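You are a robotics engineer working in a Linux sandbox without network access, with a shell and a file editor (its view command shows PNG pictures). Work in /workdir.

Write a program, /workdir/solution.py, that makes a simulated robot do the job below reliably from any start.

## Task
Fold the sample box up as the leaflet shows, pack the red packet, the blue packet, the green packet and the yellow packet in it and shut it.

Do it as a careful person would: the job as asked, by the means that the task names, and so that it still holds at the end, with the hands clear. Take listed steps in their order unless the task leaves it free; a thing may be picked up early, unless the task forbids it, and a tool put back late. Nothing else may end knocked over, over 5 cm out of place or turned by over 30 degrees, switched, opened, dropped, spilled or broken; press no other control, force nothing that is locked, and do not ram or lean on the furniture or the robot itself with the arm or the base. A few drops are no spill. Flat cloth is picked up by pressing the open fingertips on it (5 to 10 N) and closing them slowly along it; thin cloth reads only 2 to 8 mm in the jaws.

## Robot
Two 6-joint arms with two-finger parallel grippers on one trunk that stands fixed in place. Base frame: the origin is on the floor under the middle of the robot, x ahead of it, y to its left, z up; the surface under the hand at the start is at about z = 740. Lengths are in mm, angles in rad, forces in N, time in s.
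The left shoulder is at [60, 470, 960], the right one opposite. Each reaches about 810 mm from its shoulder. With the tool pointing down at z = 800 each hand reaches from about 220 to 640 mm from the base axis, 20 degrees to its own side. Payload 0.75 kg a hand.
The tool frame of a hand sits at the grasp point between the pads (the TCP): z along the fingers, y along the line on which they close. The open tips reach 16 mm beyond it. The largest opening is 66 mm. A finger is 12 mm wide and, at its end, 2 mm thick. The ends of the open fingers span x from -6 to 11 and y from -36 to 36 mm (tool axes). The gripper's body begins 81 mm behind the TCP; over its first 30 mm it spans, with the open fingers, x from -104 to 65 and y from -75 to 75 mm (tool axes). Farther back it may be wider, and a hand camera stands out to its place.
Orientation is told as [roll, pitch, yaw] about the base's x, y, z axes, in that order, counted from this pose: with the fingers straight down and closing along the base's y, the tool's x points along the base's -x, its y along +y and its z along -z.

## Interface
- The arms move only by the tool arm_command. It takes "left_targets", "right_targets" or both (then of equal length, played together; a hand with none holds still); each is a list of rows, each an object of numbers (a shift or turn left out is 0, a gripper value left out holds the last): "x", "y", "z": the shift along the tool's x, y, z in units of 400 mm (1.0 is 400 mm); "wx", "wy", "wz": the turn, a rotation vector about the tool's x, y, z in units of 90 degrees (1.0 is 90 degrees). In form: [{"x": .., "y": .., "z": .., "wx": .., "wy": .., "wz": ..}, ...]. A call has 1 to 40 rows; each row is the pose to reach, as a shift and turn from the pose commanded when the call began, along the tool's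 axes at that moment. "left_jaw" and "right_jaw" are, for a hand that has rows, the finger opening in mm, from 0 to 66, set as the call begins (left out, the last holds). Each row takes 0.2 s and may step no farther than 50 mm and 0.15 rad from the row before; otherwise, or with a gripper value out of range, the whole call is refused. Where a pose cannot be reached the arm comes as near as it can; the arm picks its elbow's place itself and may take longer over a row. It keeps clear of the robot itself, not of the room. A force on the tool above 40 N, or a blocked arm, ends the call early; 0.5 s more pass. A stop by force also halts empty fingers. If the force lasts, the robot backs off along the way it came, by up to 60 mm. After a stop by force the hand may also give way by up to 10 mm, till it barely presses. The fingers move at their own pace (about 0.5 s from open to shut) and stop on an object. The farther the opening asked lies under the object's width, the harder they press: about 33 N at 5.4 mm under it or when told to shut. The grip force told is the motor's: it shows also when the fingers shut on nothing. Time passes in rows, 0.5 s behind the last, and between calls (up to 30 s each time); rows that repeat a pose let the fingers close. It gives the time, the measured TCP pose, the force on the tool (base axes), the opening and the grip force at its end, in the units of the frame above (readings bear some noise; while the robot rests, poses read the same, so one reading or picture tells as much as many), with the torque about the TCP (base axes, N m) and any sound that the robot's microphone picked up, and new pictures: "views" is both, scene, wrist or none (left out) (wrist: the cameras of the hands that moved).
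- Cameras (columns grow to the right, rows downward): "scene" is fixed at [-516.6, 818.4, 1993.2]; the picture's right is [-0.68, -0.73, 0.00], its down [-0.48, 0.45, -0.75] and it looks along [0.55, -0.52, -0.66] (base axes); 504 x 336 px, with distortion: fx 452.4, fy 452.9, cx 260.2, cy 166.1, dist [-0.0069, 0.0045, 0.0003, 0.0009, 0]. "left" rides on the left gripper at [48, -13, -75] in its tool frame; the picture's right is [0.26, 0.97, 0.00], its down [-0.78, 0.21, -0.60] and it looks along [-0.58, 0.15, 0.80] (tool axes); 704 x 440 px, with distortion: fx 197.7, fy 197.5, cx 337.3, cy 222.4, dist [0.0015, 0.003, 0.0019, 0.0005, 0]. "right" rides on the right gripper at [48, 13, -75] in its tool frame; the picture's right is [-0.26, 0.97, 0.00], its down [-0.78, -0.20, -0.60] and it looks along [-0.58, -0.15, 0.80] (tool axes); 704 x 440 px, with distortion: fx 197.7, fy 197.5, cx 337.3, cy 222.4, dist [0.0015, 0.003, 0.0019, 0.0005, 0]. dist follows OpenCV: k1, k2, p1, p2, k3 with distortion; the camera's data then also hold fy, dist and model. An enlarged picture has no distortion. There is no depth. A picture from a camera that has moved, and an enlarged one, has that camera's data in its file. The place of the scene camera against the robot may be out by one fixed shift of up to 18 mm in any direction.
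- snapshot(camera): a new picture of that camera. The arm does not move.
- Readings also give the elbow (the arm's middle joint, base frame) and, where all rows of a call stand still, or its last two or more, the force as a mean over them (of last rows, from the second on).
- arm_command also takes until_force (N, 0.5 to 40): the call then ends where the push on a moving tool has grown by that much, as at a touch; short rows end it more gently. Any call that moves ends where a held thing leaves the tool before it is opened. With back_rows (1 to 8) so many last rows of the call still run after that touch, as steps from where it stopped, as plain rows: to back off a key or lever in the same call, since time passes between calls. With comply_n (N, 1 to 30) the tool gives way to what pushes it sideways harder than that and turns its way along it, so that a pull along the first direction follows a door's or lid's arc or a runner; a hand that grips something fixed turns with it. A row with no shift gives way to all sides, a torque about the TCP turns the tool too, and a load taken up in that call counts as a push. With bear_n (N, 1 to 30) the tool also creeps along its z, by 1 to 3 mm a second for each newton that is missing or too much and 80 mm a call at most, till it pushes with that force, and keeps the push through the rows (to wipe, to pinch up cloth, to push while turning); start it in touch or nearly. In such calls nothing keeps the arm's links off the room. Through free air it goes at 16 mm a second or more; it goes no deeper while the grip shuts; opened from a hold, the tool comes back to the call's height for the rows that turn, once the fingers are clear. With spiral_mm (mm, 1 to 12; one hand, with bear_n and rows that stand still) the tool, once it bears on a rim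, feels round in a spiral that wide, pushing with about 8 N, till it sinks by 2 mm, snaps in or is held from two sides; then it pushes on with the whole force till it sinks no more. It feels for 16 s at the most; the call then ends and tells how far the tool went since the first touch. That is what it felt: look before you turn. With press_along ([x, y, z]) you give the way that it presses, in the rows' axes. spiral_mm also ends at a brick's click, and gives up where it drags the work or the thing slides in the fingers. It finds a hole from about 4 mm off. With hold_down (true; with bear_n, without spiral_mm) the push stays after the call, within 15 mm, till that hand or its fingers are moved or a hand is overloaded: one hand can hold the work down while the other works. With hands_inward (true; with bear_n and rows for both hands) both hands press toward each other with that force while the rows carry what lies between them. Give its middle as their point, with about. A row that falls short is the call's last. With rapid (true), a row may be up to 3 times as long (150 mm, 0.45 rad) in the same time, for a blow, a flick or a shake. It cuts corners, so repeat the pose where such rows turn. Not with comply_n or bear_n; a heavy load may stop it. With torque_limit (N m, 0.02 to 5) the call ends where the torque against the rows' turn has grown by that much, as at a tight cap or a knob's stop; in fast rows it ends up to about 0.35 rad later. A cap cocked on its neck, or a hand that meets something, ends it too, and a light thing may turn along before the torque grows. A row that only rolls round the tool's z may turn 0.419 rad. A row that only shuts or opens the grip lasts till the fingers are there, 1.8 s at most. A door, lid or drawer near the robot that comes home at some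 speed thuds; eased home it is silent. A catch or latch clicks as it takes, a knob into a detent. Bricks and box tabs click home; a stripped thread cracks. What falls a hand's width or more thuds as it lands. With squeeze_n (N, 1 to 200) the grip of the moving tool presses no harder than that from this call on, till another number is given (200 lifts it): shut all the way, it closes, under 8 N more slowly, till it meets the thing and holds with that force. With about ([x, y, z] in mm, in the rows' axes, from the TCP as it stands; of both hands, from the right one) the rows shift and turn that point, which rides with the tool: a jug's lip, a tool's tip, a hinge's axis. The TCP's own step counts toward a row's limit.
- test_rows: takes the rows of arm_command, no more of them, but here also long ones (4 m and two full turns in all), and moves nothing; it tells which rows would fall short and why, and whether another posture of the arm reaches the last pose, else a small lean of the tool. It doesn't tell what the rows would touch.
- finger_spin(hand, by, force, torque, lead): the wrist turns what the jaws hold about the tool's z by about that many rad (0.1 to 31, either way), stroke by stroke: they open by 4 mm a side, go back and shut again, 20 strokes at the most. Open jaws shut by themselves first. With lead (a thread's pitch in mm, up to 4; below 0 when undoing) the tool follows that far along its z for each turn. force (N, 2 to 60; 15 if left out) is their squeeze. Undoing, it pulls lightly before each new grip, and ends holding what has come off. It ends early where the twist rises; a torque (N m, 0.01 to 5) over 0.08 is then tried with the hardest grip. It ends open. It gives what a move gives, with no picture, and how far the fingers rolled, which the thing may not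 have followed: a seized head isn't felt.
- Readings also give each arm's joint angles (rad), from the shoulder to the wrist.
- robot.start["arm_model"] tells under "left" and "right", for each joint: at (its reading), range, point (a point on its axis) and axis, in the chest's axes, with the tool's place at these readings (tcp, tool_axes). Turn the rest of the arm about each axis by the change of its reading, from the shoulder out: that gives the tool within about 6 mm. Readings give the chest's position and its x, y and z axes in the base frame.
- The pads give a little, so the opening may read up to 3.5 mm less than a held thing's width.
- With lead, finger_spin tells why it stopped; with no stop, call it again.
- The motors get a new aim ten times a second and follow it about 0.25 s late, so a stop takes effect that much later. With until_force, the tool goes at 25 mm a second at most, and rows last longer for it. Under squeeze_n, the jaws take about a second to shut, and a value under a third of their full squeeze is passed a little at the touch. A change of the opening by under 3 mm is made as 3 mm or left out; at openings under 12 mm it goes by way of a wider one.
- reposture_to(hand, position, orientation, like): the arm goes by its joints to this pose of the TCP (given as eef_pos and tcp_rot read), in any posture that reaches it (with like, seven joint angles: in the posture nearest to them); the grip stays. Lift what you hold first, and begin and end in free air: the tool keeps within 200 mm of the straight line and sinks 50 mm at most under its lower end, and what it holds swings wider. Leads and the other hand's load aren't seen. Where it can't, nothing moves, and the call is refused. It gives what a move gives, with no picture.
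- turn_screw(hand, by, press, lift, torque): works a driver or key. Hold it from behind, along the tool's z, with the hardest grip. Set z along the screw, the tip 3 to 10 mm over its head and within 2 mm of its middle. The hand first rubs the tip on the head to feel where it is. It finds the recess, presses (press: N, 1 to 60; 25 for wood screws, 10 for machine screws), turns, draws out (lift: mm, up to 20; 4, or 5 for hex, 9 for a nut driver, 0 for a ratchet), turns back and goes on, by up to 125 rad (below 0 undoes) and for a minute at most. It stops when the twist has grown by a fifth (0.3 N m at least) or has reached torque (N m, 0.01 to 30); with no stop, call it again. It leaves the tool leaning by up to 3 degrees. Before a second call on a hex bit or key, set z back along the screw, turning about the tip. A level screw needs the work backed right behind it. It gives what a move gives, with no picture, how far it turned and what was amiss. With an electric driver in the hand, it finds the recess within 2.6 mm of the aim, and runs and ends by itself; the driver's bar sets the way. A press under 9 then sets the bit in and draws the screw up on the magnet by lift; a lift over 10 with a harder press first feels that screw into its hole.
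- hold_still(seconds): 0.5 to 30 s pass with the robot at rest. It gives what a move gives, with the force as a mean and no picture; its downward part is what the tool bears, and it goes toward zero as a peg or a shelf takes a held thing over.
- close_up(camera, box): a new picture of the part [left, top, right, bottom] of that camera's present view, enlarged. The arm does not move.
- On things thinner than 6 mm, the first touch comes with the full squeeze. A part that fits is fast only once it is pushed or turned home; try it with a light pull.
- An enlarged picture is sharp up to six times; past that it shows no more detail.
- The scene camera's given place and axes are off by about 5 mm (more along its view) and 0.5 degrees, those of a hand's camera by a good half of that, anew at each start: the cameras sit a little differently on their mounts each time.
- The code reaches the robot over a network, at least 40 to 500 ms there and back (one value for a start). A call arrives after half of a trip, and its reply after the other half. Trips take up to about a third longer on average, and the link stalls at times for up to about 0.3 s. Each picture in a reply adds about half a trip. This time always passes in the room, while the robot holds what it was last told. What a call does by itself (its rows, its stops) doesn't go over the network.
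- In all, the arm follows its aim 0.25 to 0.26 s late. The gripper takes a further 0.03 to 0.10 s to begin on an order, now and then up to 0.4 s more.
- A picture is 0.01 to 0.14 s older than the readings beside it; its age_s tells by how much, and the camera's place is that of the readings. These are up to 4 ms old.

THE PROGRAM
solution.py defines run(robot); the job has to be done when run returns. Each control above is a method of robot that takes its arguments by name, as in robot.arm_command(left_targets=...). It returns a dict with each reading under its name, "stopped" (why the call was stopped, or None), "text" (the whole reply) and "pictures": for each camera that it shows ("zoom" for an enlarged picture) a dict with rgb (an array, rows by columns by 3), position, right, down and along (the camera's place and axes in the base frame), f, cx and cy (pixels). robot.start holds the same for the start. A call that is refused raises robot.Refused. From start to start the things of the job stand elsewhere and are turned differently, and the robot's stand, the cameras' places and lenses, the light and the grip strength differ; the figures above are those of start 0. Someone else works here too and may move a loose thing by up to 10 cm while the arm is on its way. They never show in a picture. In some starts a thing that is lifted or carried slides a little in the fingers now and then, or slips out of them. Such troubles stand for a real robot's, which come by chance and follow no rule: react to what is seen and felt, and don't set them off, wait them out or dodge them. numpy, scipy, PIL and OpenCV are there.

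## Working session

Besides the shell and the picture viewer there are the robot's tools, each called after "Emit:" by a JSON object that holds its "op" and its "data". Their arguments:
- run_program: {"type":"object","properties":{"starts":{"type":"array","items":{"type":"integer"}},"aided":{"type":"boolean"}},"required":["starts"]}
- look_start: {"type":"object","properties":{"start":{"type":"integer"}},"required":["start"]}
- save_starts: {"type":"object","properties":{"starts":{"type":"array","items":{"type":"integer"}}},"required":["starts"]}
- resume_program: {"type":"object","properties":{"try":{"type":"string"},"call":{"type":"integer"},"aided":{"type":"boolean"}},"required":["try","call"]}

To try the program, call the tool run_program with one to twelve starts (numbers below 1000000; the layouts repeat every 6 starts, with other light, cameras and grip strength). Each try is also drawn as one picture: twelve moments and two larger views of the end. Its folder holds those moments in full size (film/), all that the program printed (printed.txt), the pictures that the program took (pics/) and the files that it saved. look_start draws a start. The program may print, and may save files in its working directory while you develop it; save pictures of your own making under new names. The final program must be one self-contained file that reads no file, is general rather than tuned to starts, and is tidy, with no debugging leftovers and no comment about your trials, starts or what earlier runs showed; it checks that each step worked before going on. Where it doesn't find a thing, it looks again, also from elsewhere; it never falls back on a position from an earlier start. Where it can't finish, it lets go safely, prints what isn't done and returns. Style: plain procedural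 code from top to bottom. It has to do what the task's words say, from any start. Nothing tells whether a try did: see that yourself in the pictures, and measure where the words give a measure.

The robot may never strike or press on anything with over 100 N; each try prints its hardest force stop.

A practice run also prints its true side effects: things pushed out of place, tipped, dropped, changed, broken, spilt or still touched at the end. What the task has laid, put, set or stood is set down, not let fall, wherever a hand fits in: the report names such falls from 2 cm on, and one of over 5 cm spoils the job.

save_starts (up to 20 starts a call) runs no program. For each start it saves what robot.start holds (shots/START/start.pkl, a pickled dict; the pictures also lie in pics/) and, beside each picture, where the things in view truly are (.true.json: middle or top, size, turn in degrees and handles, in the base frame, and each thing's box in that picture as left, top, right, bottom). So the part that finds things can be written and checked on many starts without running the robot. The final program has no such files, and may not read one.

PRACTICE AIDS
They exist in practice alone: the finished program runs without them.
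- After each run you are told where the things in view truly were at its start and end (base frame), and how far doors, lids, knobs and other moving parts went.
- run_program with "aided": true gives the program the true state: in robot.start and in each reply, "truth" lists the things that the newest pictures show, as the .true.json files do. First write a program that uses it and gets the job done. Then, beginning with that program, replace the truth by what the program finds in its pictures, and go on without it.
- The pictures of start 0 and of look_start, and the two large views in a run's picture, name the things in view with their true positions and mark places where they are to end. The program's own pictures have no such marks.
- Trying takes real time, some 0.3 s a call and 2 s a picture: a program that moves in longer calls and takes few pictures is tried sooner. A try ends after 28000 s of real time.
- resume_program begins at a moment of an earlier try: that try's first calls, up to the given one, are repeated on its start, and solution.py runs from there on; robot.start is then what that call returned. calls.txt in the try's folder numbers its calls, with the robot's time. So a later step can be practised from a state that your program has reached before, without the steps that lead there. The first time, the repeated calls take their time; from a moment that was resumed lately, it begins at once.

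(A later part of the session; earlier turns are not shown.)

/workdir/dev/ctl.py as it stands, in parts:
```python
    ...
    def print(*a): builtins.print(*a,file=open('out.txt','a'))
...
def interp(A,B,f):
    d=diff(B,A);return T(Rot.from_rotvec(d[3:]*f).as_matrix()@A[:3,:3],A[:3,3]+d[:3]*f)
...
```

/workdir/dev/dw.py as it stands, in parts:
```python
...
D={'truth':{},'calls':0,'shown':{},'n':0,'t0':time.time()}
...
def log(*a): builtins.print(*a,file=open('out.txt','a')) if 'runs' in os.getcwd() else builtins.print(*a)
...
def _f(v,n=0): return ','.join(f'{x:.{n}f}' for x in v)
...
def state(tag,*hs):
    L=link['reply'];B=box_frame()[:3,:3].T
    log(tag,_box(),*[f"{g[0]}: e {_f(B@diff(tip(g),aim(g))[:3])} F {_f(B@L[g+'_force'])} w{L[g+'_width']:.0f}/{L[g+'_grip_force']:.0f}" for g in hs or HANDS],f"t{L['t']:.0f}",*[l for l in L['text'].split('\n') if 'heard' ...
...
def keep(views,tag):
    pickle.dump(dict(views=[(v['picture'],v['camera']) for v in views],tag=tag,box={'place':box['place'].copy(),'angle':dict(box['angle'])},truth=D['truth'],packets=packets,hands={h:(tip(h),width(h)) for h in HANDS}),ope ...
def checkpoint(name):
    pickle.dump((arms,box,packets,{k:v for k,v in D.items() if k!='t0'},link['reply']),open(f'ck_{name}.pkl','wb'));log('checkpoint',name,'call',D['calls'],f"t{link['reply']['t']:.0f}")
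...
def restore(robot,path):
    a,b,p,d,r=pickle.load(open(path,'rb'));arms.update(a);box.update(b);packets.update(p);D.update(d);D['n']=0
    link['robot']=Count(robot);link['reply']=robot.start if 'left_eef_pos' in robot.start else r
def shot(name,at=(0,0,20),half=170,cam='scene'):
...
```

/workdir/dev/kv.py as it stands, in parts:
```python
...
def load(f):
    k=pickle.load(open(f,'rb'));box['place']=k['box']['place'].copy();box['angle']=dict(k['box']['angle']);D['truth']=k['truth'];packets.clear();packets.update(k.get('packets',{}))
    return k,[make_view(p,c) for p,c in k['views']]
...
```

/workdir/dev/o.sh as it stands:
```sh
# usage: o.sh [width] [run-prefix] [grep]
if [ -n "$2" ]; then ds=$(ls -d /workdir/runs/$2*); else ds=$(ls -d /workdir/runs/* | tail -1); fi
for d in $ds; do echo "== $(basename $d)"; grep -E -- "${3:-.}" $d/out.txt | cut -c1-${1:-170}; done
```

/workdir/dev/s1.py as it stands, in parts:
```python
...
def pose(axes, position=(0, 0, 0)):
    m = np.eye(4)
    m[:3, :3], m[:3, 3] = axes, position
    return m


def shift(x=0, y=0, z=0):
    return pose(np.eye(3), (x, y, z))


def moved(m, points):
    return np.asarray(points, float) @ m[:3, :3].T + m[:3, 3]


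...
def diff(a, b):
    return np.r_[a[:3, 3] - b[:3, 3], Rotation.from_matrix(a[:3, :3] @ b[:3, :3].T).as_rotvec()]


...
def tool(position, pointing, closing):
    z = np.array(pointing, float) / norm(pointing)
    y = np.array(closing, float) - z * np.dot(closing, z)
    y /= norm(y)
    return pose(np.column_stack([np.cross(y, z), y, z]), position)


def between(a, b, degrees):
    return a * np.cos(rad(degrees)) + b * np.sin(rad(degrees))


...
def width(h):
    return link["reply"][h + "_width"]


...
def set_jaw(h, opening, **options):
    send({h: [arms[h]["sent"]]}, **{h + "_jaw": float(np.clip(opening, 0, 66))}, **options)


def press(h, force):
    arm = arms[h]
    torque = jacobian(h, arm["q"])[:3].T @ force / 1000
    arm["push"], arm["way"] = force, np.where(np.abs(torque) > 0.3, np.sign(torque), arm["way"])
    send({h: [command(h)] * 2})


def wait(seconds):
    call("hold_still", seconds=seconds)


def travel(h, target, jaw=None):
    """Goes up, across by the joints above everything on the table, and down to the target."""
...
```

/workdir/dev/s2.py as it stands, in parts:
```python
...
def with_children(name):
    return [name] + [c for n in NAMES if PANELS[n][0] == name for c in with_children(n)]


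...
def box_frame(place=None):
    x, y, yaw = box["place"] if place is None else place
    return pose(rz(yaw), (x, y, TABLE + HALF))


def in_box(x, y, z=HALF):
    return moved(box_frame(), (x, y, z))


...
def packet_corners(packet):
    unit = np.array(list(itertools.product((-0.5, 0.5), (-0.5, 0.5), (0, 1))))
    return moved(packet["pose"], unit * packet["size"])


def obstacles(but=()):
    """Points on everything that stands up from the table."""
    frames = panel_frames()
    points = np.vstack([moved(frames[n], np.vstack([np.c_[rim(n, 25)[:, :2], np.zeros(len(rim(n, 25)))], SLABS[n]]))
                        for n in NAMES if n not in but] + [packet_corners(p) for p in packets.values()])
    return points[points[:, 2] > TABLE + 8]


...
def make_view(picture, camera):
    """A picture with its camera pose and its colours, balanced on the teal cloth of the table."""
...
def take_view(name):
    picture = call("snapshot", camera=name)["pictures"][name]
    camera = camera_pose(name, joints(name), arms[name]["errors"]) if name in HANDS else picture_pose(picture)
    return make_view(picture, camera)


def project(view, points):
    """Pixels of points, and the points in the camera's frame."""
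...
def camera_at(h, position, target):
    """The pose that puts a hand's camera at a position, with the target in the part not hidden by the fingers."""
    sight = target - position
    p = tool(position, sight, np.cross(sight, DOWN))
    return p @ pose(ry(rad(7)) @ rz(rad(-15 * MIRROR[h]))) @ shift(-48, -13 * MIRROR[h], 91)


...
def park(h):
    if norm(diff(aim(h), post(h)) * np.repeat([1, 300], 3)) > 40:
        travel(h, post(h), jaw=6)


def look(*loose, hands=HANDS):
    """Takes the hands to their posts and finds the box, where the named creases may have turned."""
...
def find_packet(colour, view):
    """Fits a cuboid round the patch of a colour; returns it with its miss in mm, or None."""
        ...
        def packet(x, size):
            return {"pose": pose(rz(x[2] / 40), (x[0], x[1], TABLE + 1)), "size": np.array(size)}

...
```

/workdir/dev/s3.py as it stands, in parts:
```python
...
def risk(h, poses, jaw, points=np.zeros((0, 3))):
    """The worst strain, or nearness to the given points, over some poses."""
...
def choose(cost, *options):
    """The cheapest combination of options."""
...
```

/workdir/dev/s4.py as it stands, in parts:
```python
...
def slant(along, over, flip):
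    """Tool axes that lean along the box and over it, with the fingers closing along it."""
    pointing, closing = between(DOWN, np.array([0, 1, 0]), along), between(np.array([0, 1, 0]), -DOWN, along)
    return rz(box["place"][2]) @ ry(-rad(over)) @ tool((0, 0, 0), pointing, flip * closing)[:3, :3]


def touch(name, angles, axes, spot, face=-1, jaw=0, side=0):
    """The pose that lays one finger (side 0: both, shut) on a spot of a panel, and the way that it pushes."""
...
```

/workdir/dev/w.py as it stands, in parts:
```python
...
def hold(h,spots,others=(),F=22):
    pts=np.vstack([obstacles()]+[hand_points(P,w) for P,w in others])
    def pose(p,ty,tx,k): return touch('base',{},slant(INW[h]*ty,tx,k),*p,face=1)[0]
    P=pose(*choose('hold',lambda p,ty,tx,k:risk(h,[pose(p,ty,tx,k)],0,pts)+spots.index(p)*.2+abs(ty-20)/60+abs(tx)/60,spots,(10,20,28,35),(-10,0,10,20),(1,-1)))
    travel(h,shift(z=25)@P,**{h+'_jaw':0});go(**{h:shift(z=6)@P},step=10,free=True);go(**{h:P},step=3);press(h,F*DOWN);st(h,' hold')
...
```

View /workdir/dev/m.png

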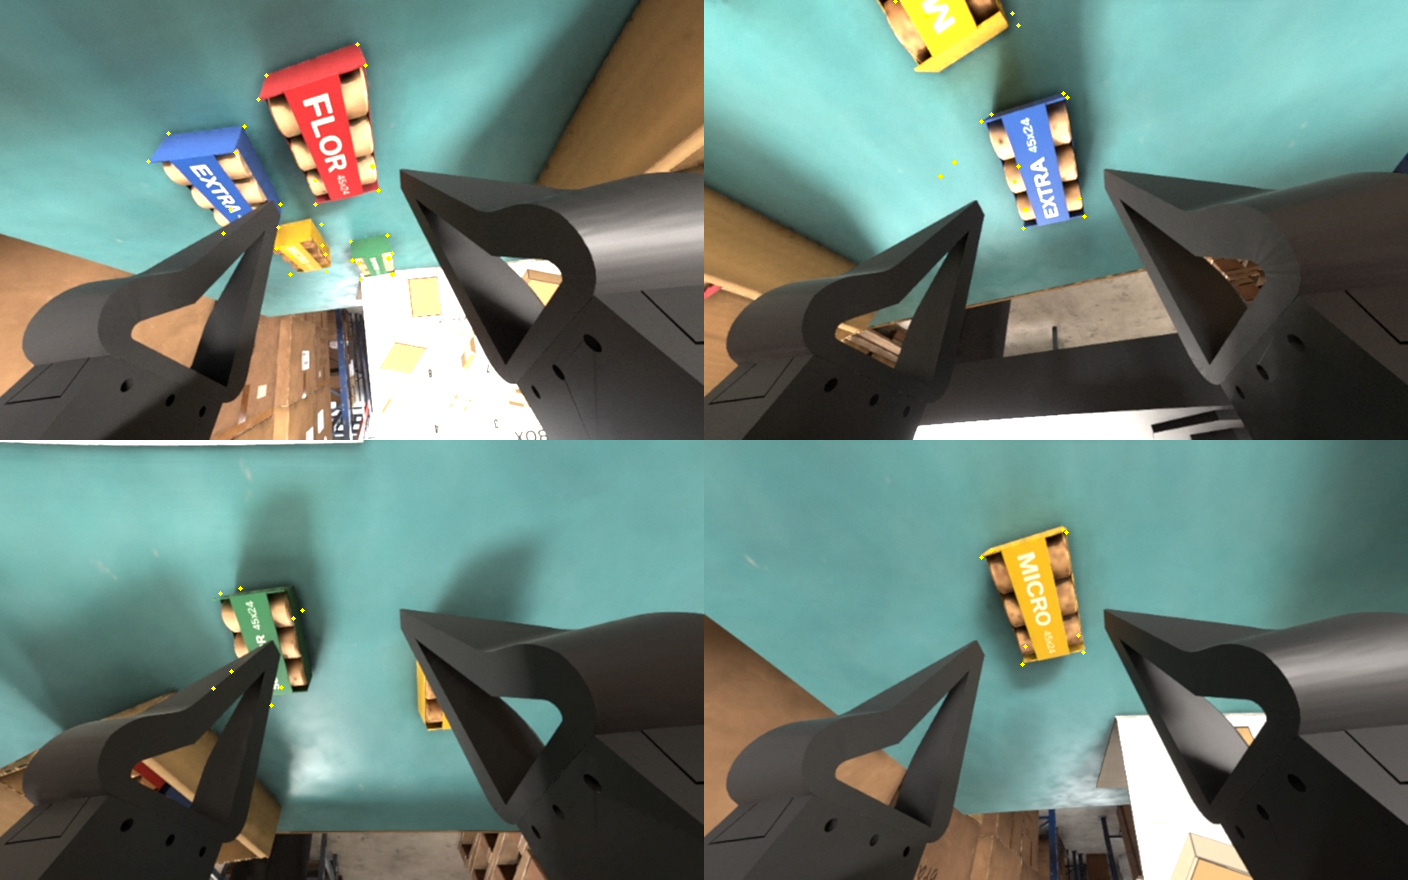

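```bash
cd /workdir && cat > dev/s5.py <<'EOF'

# ---------------------------------------------------------------- the packets

LOOKOUTS = (("right", 400, -280), ("right", 530, -280), ("right", 450, -50), ("left", 450, 100), ("right", 450, -450))
SLOTS = [(43, 33), (-43, 33), (43, -24), (-43, -24)]


def survey(colours):
    """Finds packets, looking from one place after another until each has been seen well."""
    best = {}
    for h, x, y in ((None, 0, 0),) + LOOKOUTS:
        if h:
            park(HANDS[h == "left"])
            travel(h, camera_at(h, np.array([x - 70, y, TABLE + 320]), np.array([x, y, TABLE])), jaw=6)
        view = take_view(h or "right")
        keep([view], ("packets",))  #dev
        for colour in colours:
            seen = [p for p in (find_packet(colour, view), best.get(colour)) if p]
            best[colour] = min(seen, key=lambda p: p["miss"], default=None)
        if all(p and p["miss"] < 3.5 for p in best.values()):
            break
    for colour in colours:
        packets[colour] = best[colour] or find_packet(colour, take_view("scene"))
        if not packets[colour]:
            del packets[colour]
            raise RuntimeError(f"the {colour} packet is nowhere to be seen")
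        show_packet(colour, f"survey {h} {x} {y}")  #dev


def clearance(colour, place):
    """The gap between a packet, were it at a place, and the nearest other packet."""
    def gap(a, b):
        local = moved(inv(a["pose"]), packet_corners(b))[:, :2]
        return (np.maximum(local.min(0), -local.max(0)) - a["size"][:2] / 2).max()

    mine = {**packets[colour], "pose": place}
    return min([max(gap(mine, p), gap(p, mine)) for c, p in packets.items() if c != colour], default=99)


def move_packet(colour, goal):
    """Picks a packet up across its width and sets it down at the goal; tells whether it kept hold."""
    def grip(lean, flip):
        return tool((8 * np.sin(rad(lean)), 0, 11), between(DOWN, np.array([1, 0, 0]), lean), (0, flip, 0)) @ shift(-3.3)

    def cost(h, lean, flip, half_turn):
        ends = packets[colour]["pose"], goal @ pose(rz(half_turn))
        poses = [shift(z=z) @ end @ grip(lean, flip) for end in ends for z in (0, 70)]
        return risk(h, poses, 60, obstacles()) + abs(lean) / 20 + diff(*ends)[5] ** 2 / 4 + (h == "left")

    h, *style, half_turn = choose(cost, HANDS, (0, -10, 10, -20, 20, -28, 28), (1, -1), (0, np.pi))
    park(HANDS[h == "left"])
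    expected, size = packets[colour]["pose"], packets[colour]["size"]
    travel(h, shift(z=size[2] + 25) @ expected @ grip(*style), jaw=66)
    view = take_view(h)
    keep([view], ("packets",))  #dev
    seen = find_packet(colour, view)
    if not seen or seen["miss"] > 20:
        return survey([colour])
    packets[colour] = seen
    show_packet(colour, "hover")  #dev
    found = min((seen["pose"] @ pose(rz(a)) for a in (0, np.pi)), key=lambda p: abs(diff(p, expected)[5]))
    if seen["miss"] > 5 or norm(diff(found, expected) * np.repeat([1, 50], 3)) > 18:
        return False
    take, leave = found @ grip(*style), goal @ pose(rz(half_turn)) @ grip(*style)
    go(h, [shift(z=size[2] + 15) @ take, take], step=12, rest=1, free=True)
    set_jaw(h, size[1] - 16, squeeze_n=7)
    state("  grip", h)  #dev
    leave, wide = shift(z=tip(h)[2, 3] - take[2, 3]) @ leave, width(h)
    holding = abs(wide - size[1]) < 6
    for path in ([shift(z=72) @ take], [shift(z=72) @ leave], [shift(z=10) @ leave]):
        if holding:
            go(h, path, step=20, rest=1)
            holding = width(h) > wide - 4
            state("  carry", h)  #dev
    if holding:
        go(h, shift(z=-1) @ leave, step=4, rest=1)
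        set_jaw(h, width(h) + 7)
        packets[colour]["pose"] = goal
    else:
        set_jaw(h, 60)
    go(h, shift(z=max(0, TABLE + 80 - aim(h)[2, 3])) @ aim(h), step=15, free=True)
    show_packet(colour, "put")  #dev
    return holding or survey([colour])


def is_packed(colour):
    local = moved(inv(box_frame()), packet_corners(packets[colour]))
    return (np.abs(local - (0, 4, 20)) < (94, 72, 26)).all()


def pack():
    """Lays the packets in the box, and looks whether they are all there."""
    places = SLOTS + list(itertools.product((50, -50, 0), range(48, -41, -4)))
    survey(COLOURS)
    for _ in range(24):
        if all(map(is_packed, COLOURS)):
            look()
            survey(COLOURS)
        colour = next(itertools.filterfalse(is_packed, COLOURS), None)
        if not colour:
            return
        goals = [box_frame() @ shift(x, y, HALF) for x, y in places]
        move_packet(colour, max(goals, key=lambda g: min(clearance(colour, g), 7)))
    raise RuntimeError("the packets would not all go into the box")


# ---------------------------------------------------------------- shutting the box

def shut():
    """The left hand pushes the lid over, while a finger of the right holds the box and guides the tuck in."""
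    around, start, x = obstacles(with_children("back")), box["angle"]["back"], -10

    def pusher(angle, *style):
        spot = (x, np.interp(angle, (60, 125), (270, 245)))
        return touch("lid", {"back": min(angle, 90), "lid": max(angle - 90, 0)}, slant(*style), spot)

    def horn(over, flip):
        return pose(slant(45, over, flip), in_box(x, -71.5, 49.5)) @ shift(-3.3, -8 * flip, -1)

    style = choose(lambda *s: (abs(s[0] + 45) + s[1]) / 20 + risk(
        "left", [pusher(a, *s)[0] for a in (start - 8, 65, 90, 135, 180)], 0, around), (-35, -45, -52), (0, 10, 20), (1, -1))
    guide = horn(*choose(lambda *s: s[0] / 10 + risk("right", [horn(*s)], 16), (0, 5, 10), (1, -1)))
    travel("right", shift(z=10) @ guide @ shift(z=-30), jaw=28)
    go("right", shift(z=2) @ guide, step=8, free=True)
    set_jaw("right", 16, squeeze_n=200)
    go("right", guide)
    state(" horn", "right")  #dev
    press("right", 15 * DOWN + 4 * box_frame()[:3, 1])
    state(" horn", "right")  #dev
    first = pusher(start - 8, *style)[0]
    travel("left", shift(*box_frame()[:3, 1] * 30) @ first, jaw=0)
    go("left", first, free=True)
    for angles in (np.linspace(start, 80, 7), (90, 100), (110, 120), (125, 130), (135, 140), (145, 150), (155, 160), (164, 168, 172)):
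        path, inward = zip(*[pusher(a, *style) for a in angles])
        go("left", list(path), push=np.array(inward) * np.interp(angles, (90, 100, 155, 165), (1.8, 3, 3, 7))[:, None], step=14, rest=1)
        state(f" {angles[-1]}")  #dev
        if angles[-1] in (140, 160, 172): shot(angles[-1], (0, 0, 50), 150)  #dev
    go("right", guide, push=np.zeros(3))
    go("right", guide @ shift(z=-40), step=10, free=True)
    state(" horn out")  #dev
    go("left", [pusher(a, *style)[0] for a in (176, 180)], push=[8 * DOWN, 15 * DOWN], rest=3)
    state(" home", "left")  #dev
    wait(10)
    go("left", aim("left"), push=np.zeros(3))
    go("left", shift(z=70) @ aim("left"), step=8, free=True)
    state(" off", "left")  #dev
    box["angle"].update(back=90, lid=90)
    look("lid")
    wait(10)
    state(" end", "left")  #dev
    shot("end", (0, 0, 50), 150)  #dev
EOF
cat >> dev/dw.py <<'EOF'
def show_packet(c,tag):
    p=packets[c];t=D['truth'].get(c+' packet');yaw=np.degrees(np.arctan2(p['pose'][1,0],p['pose'][0,0]))
    s=f"  {tag} {c} at {_f([*p['pose'][:2,3],yaw])} size {p['size'][2]} miss {p['miss']:.1f}"
    if t: s+=f" err {_f([*(p['pose'][:2,3]-t['centre'][:2]-np.array(D.get('off',np.zeros(3)))[:2]),(yaw-t['yaw']+90)%180-90],1)} z{t['centre'][2]:.0f} age{D['calls']-t['call']}"
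    log(s,f"c{D['calls']}")
def resume(robot,*paths):
    ts={p:pickle.load(open(p,'rb'))[4]['t'] for p in [f for q in paths for f in glob.glob('/workdir/runs/'+q+'.pkl')]}
    p=min(ts,key=lambda p:abs(ts[p]-robot.start['t']));log('resume',p,round(ts[p]-robot.start['t'],1));restore(robot,p)
def P(x,y,a): return np.array([x,y,rad(a)])
EOF
cat > solution.py <<'EOF'
import sys; sys.path.insert(0,'/workdir/dev')
from dw import *
@guarded
def run(robot):
    resume(robot,'063*/ck_E')
    pack();checkpoint('packed')
    shut()
EOF
python3 -c "
import sys;sys.path.insert(0,'/workdir/dev');import dw"
```

```text
(no output)
```

Emit:
{"op": "resume_program", "data": {"try": "063_start7", "call": 448, "aided": true}}

```text
start 7: the program ran to its end; ended at 1912 s after 214 calls; force stops 0; side effects: none; picture: runs/064_start7/film.png
truly, at the start (base frame, mm): sample box middle [414.0, 0.0, 741.0], turned 2.0 degrees; red packet middle [400.0, -215.0, 753.0], turned 3.0 degrees; sample box inside top [413.0, 2.0, 743.0], turned 2.0 degrees; blue packet middle [336.0, -303.0, 753.0], turned 5.0 degrees; green packet middle [517.0, -230.0, 753.0], turned -2.0 degrees; yellow packet middle [477.0, -335.0, 753.0], turned 14.0 degrees; sample box left side middle [287.0, -4.0, 741.0], turned to 0.0 degrees (shut 90.0, open 0.0); sample box left back ear middle [283.0, 102.0, 741.0], turned to 0.0 degrees (shut 90.0, open 0.0); sample box left front ear middle [291.0, -111.0, 741.0], turned to -0.0 degrees (shut 90.0, open 0.0); sample box back wall middle [410.0, 107.0, 741.0], turned to -0.0 degrees (shut 90.0, open 0.0); sample box front wall middle [417.0, -106.0, 741.0], turned to -0.0 degrees (shut 90.0, open 0.0); sample box wall top middle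 [418.0, -135.0, 741.0], turned to -0.0 degrees (shut 90.0, open 0.0); sample box inner wall middle [419.0, -162.0, 741.0], turned to -0.0 degrees (shut 90.0, open 0.0); sample box left lid wing middle [290.0, 208.0, 741.0], turned to 0.0 degrees (shut 90.0, open 0.0); sample box lid middle [406.0, 209.0, 741.0], turned to 0.0 degrees (shut 90.0, open 0.0); sample box right side middle [540.0, 5.0, 741.0], turned to 0.0 degrees (shut 90.0, open 0.0)
truly, at the end (base frame, mm): sample box middle [417.0, -40.0, 741.0], turned 10.0 degrees; red packet middle [452.0, 15.0, 756.0], turned 11.0 degrees; sample box inside top [416.0, -38.0, 743.0], turned 10.0 degrees; blue packet middle [365.0, -5.0, 756.0], turned 9.0 degrees; green packet middle [459.0, -55.0, 756.0], turned 7.0 degrees; yellow packet middle [371.0, -48.0, 766.0], turned 0.0 degrees; sample box wall top middle [431.0, -117.0, 792.0], turned to 80.3 degrees (shut 90.0, open 0.0); sample box inner wall middle [430.0, -113.0, 768.0], turned to 98.8 degrees (shut 90.0, open 0.0); sample box front wall middle [431.0, -120.0, 767.0], turned to 89.5 degrees (shut 90.0, open 0.0); sample box right front ear middle [502.0, -104.0, 767.0], turned to 89.8 degrees (shut 90.0, open 0.0); sample box right side middle [517.0, -21.0, 767.0], turned to 88.6 degrees (shut 90.0, open 0.0); sample box right back ear middle [475.0, 54.0, 767.0], turned to 82.3 degrees (shut 90.0, open 0.0); sample box left side middle [316.0, -58.0, 767.0], turned to 89.0 degrees (shut 90.0, open 0.0); sample box back wall middle [398.0, 62.0, 754.0], turned to 28.6 degrees (shut 90.0, open 0.0); sample box left back ear middle [329.0, 27.0, 767.0], turned to 83.2 degrees (shut 90.0, open 0.0); sample box right lid wing middle [480.0, 162.0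, 819.0], turned to 85.9 degrees (shut 90.0, open 0.0)
truly, parts that move: sample box left side turns from 90 (shut) to 0 (open) degrees: 0 at the start, 0 to 90.7 on the way, 89 at the end; sample box left back ear turns from 90 (shut) to 0 (open) degrees: 0 at the start, 0 to 88.2 on the way, 83.2 at the end; sample box left front ear turns from 90 (shut) to 0 (open) degrees: -0 at the start, -0 to -0 on the way, -0 at the end; sample box back wall turns from 90 (shut) to 0 (open) degrees: -0 at the start, -0.4 to 71.6 on the way, 28.6 at the end; sample box front wall turns from 90 (shut) to 0 (open) degrees: -0 at the start, -0 to 89.5 on the way, 89.5 at the end; sample box wall top turns from 90 (shut) to 0 (open) degrees: -0 at the start, -0 to 80.3 on the way, 80.3 at the end; sample box inner wall turns from 90 (shut) to 0 (open) degrees: -0 at the start, -0 to 98.8 on the way, 98.8 at the end; sample box left lid wing turns from 90 (shut) to 0 (open) degrees: 0 at the start, 0 to 146.4 on the way, 87.1 at the end
```

```bash
cd /workdir && sh dev/o.sh 190 064
```

```text
== 064_start7
resume /workdir/runs/063_start7/ck_E.pkl -1.1
  survey right 530 -280 red at 397,-219,0 size 47 miss 3.0 err -3.2,-5.9,-2.7 z753 age0 c453
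  survey right 530 -280 blue at 338,-303,6 size 26 miss 2.6 err 1.9,-1.5,0.6 z753 age1 c453
  survey right 530 -280 green at 516,-234,-177 size 47 miss 2.4 err -1.3,-5.7,5.1 z753 age0 c453
  survey right 530 -280 yellow at 477,-331,-170 size 47 miss 3.4 err -0.8,1.9,-3.8 z753 age0 c453
  choose move_packet ('right', 10, -1, 0) 1.7
  hover red at 412,-221,5 size 76 miss 1.9 err 11.2,-7.8,2.1 z753 age0 c456
  grip  box 407,-25,15 r: e -2,-1,-2 F -1,-0,3 w46/6 t1354
  put red at 412,-221,5 size 76 miss 1.9 err 10.2,0.2,3.1 z753 age0 c460
  survey None 0 0 red at 418,-226,1 size 76 miss 2.0 err 16.8,-4.8,-0.9 z753 age0 c461
  choose move_packet ('right', 10, 1, 0) 5.1
  hover red at 403,-223,2 size 26 miss 1.9 err 1.6,-1.9,0.2 z753 age0 c464
  grip  box 407,-25,15 r: e -3,-0,-3 F -0,-1,3 w46/7 t1377
  put red at 403,-223,2 size 26 miss 1.9 err 1.6,-0.9,0.2 z753 age0 c468
  survey None 0 0 red at 403,-224,2 size 26 miss 1.8 err 1.8,-1.3,-0.1 z753 age0 c469
  choose move_packet ('right', 20, 1, 0) 1.5
  hover red at 403,-223,2 size 26 miss 1.2 err 1.2,-1.2,0.4 z753 age0 c471
  grip  box 407,-25,15 r: e -3,-1,-2 F 1,-0,5 w46/7 t1390
  carry  box 407,-25,15 r: e -1,0,1 F -1,-0,-4 w46/6 t1392
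  carry  box 407,-25,15 r: e -1,-1,-0 F -6,-5,1 w46/7 t1395
  carry  box 407,-25,15 r: e -2,-2,-2 F -3,-3,2 w46/7 t1397
  put red at 442,18,15 size 26 miss 1.2 err -0.7,-1.3,-0.3 z756 age0 c479
  choose move_packet ('right', 0, -1, 0) 0.0
  hover blue at 338,-304,5 size 26 miss 1.2 err 1.6,-2.9,0.4 z753 age0 c482
  grip  box 407,-25,15 r: e -1,-3,-2 F 1,0,1 w46/7 t1422
  carry  box 407,-25,15 r: e 1,-1,2 F 0,-1,-3 w46/7 t1424
  carry  box 407,-25,15 r: e -1,1,1 F -6,-5,0 w46/6 t1428
  carry  box 407,-25,15 r: e -0,1,0 F 1,1,2 w46/7 t1430
  put blue at 358,-3,15 size 26 miss 1.2 err 1.2,-3.1,-0.3 z756 age0 c490
  choose move_packet ('right', -10, 1, 3.141592653589793) 0.7
  hover green at 518,-230,-2 size 26 miss 2.2 err 0.7,-1.8,0.4 z753 age0 c492
  grip  box 407,-25,15 r: e -1,-0,-3 F 0,-0,2 w46/7 t1446
  put green at 518,-230,-2 size 26 miss 2.2 err 0.7,-0.8,0.4 z753 age0 c496
  survey None 0 0 green at 530,-236,-2 size 76 miss 1.9 err 12.8,-6.7,0.4 z753 age0 c497
  choose move_packet ('right', 0, -1, 0) 3.2
  hover green at 518,-231,-4 size 26 miss 2.0 err 1.2,-1.3,-2.4 z753 age0 c499
  grip  box 407,-25,15 r: e -4,-0,-2 F -3,-1,2 w47/5 t1460
  put green at 518,-231,-4 size 26 miss 2.0 err 1.2,-0.3,-2.4 z753 age0 c503
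  survey None 0 0 green at 535,-238,-3 size 76 miss 1.4 err 18.0,-7.6,-1.2 z753 age0 c504
  choose move_packet ('right', 0, -1, 0) 3.2
  hover green at 518,-232,-2 size 26 miss 2.1 err 0.5,-1.9,0.4 z753 age0 c506
  choose move_packet ('right', 10, 1, 0) 0.7
  hover green at 519,-231,-2 size 26 miss 1.2 err 1.8,-1.0,-0.4 z753 age0 c509
  grip  box 407,-25,15 r: e -2,-1,-3 F -0,1,4 w46/4 t1485
  carry  box 407,-25,15 r: e 0,1,-1 F -0,-0,-3 w46/5 t1487
  carry  box 407,-25,15 r: e -2,3,2 F -8,-4,0 w46/4 t1490
  carry  box 407,-25,15 r: e -1,2,1 F -0,0,2 w46/4 t1493
  put green at 456,-37,15 size 26 miss 1.2 err 1.8,-2.4,-0.3 z756 age0 c517
  choose move_packet ('right', 0, -1, 3.141592653589793) 0.0
  hover yellow at 461,-333,16 size 76 miss 1.8 err -16.8,0.8,1.8 z753 age0 c519
  grip  box 408,-24,15 r: e -2,-1,-2 F 0,-1,5 w47/6 t1508
  put yellow at 461,-333,16 size 76 miss 1.8 err -15.8,-4.2,3.8 z753 age0 c523
  survey None 0 0 yellow at 479,-331,10 size 26 miss 2.7 err 2.9,-2.3,-1.6 z753 age0 c524
  choose move_packet ('right', 0, 1, 0) 0.0
  hover yellow at 479,-330,13 size 26 miss 2.6 err 2.8,-1.4,0.5 z753 age0 c526
  grip  box 408,-24,15 r: e -1,-0,-2 F 1,2,4 w46/5 t1521
  carry  box 408,-24,15 r: e 0,-1,0 F -0,1,-4 w46/4 t1523
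  carry  box 408,-24,15 r: e -2,1,-0 F -5,-5,-0 w46/4 t1527
  carry  box 408,-24,15 r: e -1,2,-1 F 1,1,1 w46/5 t1529
  put yellow at 373,-59,15 size 26 miss 2.6 err 3.6,-4.3,0.7 z756 age0 c534
look err -0.0,-0.8,-0.4 nbe-6 fbe-2 front-2 tuck+6 | 0.04 |  box 408,-23,15 c537 t1542 r659 cpu6
  survey right 450 -450 red at 444,24,17 size 26 miss 1.3 err 2.3,-1.0,3.1 z756 age0 c550
  survey right 450 -450 blue at 372,-8,25 size 76 miss 5.5 err 14.3,-9.7,10.5 z756 age0 c550
  survey right 450 -450 green at 445,-38,19 size 76 miss 2.1 err -8.9,-4.2,3.5 z756 age0 c550
  survey right 450 -450 yellow at 373,-52,26 size 26 miss 3.6 err 4.1,2.0,11.5 z756 age0 c550
  choose move_packet ('right', -10, -1, 0) 5.4
  hover blue at 370,3,10 size 76 miss 6.0 err 12.4,1.6,-3.6 z756 age0 c552
  choose move_packet ('right', -10, -1, 0) 5.1
  hover blue at 377,1,7 size 76 miss 4.7 err 19.7,-0.8,-6.6 z756 age0 c554
  grip back=30 box 409,-33,15 r: e -1,1,1 F -7,-5,3 w47/6 t1608
  put blue at 377,1,7 size 76 miss 4.7 err 20.7,1.2,-5.6 z756 age0 c558
  survey right 450 -450 blue at 346,4,9 size 26 miss 4.8 err -10.4,4.8,-3.5 z756 age0 c572
  choose move_packet ('right', 10, 1, 0) 5.1
  hover green at 442,-43,16 size 76 miss 2.9 err -14.3,-0.3,0.9 z756 age0 c574
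  grip  box 412,-28,15 r: e 5,12,16 F -3,-1,15 w49/5 t1673
  put green at 442,-43,16 size 76 miss 2.9 err -16.3,-8.3,1.9 z756 age0 c578
  survey right 450 -50 green at 451,-38,19 size 76 miss 1.9 err -7.3,-3.6,4.8 z756 age0 c585
  choose move_packet ('right', 0, -1, 0) 3.2
  hover green at 472,-34,14 size 76 miss 2.9 err 13.4,0.2,0.3 z756 age0 c588
  choose move_packet ('right', 10, 1, 0) 7.1
  hover green at 447,-36,15 size 76 miss 1.8 err -11.7,-1.5,1.1 z756 age0 c591
  choose move_packet ('right', 0, -1, 0) 4.3
  hover green at 471,-36,12 size 76 miss 3.2 err 12.4,-1.4,-2.4 z756 age0 c594
  choose move_packet ('right', 0, -1, 0) 6.3
  hover green at 473,-34,14 size 76 miss 4.2 err 14.3,0.3,0.0 z756 age0 c596
  grip  box 410,-26,14 r: e -0,-4,-5 F -8,-6,0 w46/5 t1740
  put green at 473,-34,14 size 76 miss 4.2 err 14.3,7.3,2.0 z756 age0 c600
  survey right 450 -50 green at 452,-45,-163 size 76 miss 2.0 err -6.5,-4.0,4.5 z756 age0 c608
  choose move_packet ('right', 0, 1, 3.141592653589793) 3.4
  hover green at 472,-43,12 size 76 miss 3.0 err 13.5,-1.4,-0.5 z756 age0 c611
  choose move_packet ('right', 0, -1, 0) 6.3
  hover green at 473,-42,-172 size 76 miss 3.2 err 14.3,-0.6,-3.8 z756 age0 c613
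  grip back=29 box 414,-36,12 r: e -2,0,-9 F 6,3,6 w47/4 t1785
  put green at 473,-42,-172 size 76 miss 3.2 err 13.3,-0.6,-3.8 z756 age0 c617
  survey right 450 -50 green at 452,-44,-163 size 76 miss 2.0 err -7.2,-2.5,5.1 z756 age0 c625
  choose move_packet ('right', 0, 1, 3.141592653589793) 3.2
  hover green at 473,-42,12 size 76 miss 2.9 err 13.9,-1.0,0.5 z756 age0 c628
  choose move_packet ('right', 0, -1, 0) 6.3
  hover green at 474,-42,9 size 76 miss 3.7 err 15.1,-0.4,-3.0 z756 age0 c630
  grip lid=-1 box 415,-34,12 r: e -3,-4,-2 F -8,-4,1 w46/6 t1831
  put green at 474,-42,9 size 76 miss 3.7 err 16.1,5.6,1.0 z756 age0 c634
  survey right 450 -50 green at 451,-49,11 size 76 miss 2.1 err -7.0,-2.1,3.2 z756 age0 c642
  choose move_packet ('right', 0, -1, 0) 4.2
  hover green at 473,-50,-175 size 76 miss 2.7 err 14.5,-2.5,-3.4 z756 age0 c645
  choose move_packet ('right', 0, 1, 3.141592653589793) 6.3
  hover green at 473,-49,4 size 76 miss 3.1 err 14.7,-1.8,-3.7 z756 age0 c647
  grip  box 417,-39,11 r: e -3,-3,-4 F -4,-2,1 w47/5 t1876
  put green at 473,-49,4 size 76 miss 3.1 err 13.7,4.2,-2.7 z756 age0 c651
  survey right 450 -50 green at 453,-56,12 size 76 miss 2.4 err -6.8,-2.8,4.6 z756 age0 c659
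  choose move_packet ('right', 0, -1, 0) 4.3
  hover green at 473,-57,5 size 76 miss 2.6 err 14.0,-3.5,-1.8 z756 age0 c662
Traceback (most recent call last):
  File "/workdir/dev/dw.py", line 61, in run
    try: f(robot)
         ~^^^^^^^
  File "solution.py", line 6, in run
    pack();checkpoint('packed')
    ~~~~^^
  File "/workdir/dev/s5.py", line 104, in pack
    raise RuntimeError("the packets would not all go into the box")
RuntimeError: the packets would not all go into the box
```

```bash
cd /workdir && cat > /tmp/hv.py <<'EOF'
import sys;sys.path.insert(0,'/workdir/dev')
from dw import *
from PIL import Image
ims=[]
for n in sys.argv[1:]:
    k=pickle.load(open(f'/workdir/runs/064_start7/k{int(n):04d}.pkl','rb'))
    v=make_view(*k['views'][0]);im=v['picture']['rgb'].astype(float);im=np.clip(im*100/np.median(im),0,255).astype(np.uint8)
    im=cv2.resize(im,None,fx=2,fy=2,interpolation=cv2.INTER_CUBIC)
    for c in COLOURS:
        cs,_=cv2.findContours(cv2.resize(v[c].astype(np.uint8),None,fx=2,fy=2,interpolation=cv2.INTER_NEAREST),cv2.RETR_LIST,cv2.CHAIN_APPROX_NONE);cv2.drawContours(im,cs,-1,(255,0,255),1)
        t=k['truth'][c+' packet'];p={'pose':pose(rz(rad(t['yaw'])),[t['centre'][0]+.5,t['centre'][1]+1.5,t['centre'][2]-13+1]),'size':np.array([76,47,26])}
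        for u,w in project(v,packet_corners(p))[0]: cv2.circle(im,(int(2*u),int(2*w)),2,(255,255,255),-1)
    ims.append(im[0:520,380:1020])
print(k['truth']['red packet'])
Image.fromarray(np.vstack([np.hstack(ims[:2]),np.hstack(ims[2:4])])).save('/workdir/dev/m.png');print('ok')
EOF
ls runs/064_start7/k*.pkl | tr '\n' ' ' | sed 's#runs/064_start7/##g'; python3 /tmp/hv.py 456 492 519 574
```

```text
k0449.pkl k0451.pkl k0453.pkl k0456.pkl k0461.pkl k0464.pkl k0469.pkl k0471.pkl k0482.pkl k0492.pkl k0497.pkl k0499.pkl k0504.pkl k0506.pkl k0509.pkl k0519.pkl k0524.pkl k0526.pkl k0537.pkl k0538.pkl k0540.pkl k0542.pkl k0544.pkl k0547.pkl k0550.pkl k0552.pkl k0554.pkl k0559.pkl k0562.pkl k0564.pkl k0566.pkl k0569.pkl k0572.pkl k0574.pkl k0579.pkl k0581.pkl k0583.pkl k0585.pkl k0588.pkl k0591.pkl k0594.pkl k0596.pkl k0601.pkl k0604.pkl k0606.pkl k0608.pkl k0611.pkl k0613.pkl k0618.pkl k0621.pkl k0623.pkl k0625.pkl k0628.pkl k0630.pkl k0635.pkl k0638.pkl k0640.pkl k0642.pkl k0645.pkl k0647.pkl k0652.pkl k0655.pkl k0657.pkl k0659.pkl k0662.pkl {'name': 'red packet', 'centre': [442.0, 14.0, 756.0], 'size': [76.0, 47.0, 26.0], 'yaw': 14.0, 'tilt': 0, 'foot_top_z': [743.0, 769.0], 'call': 574}
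ok
```

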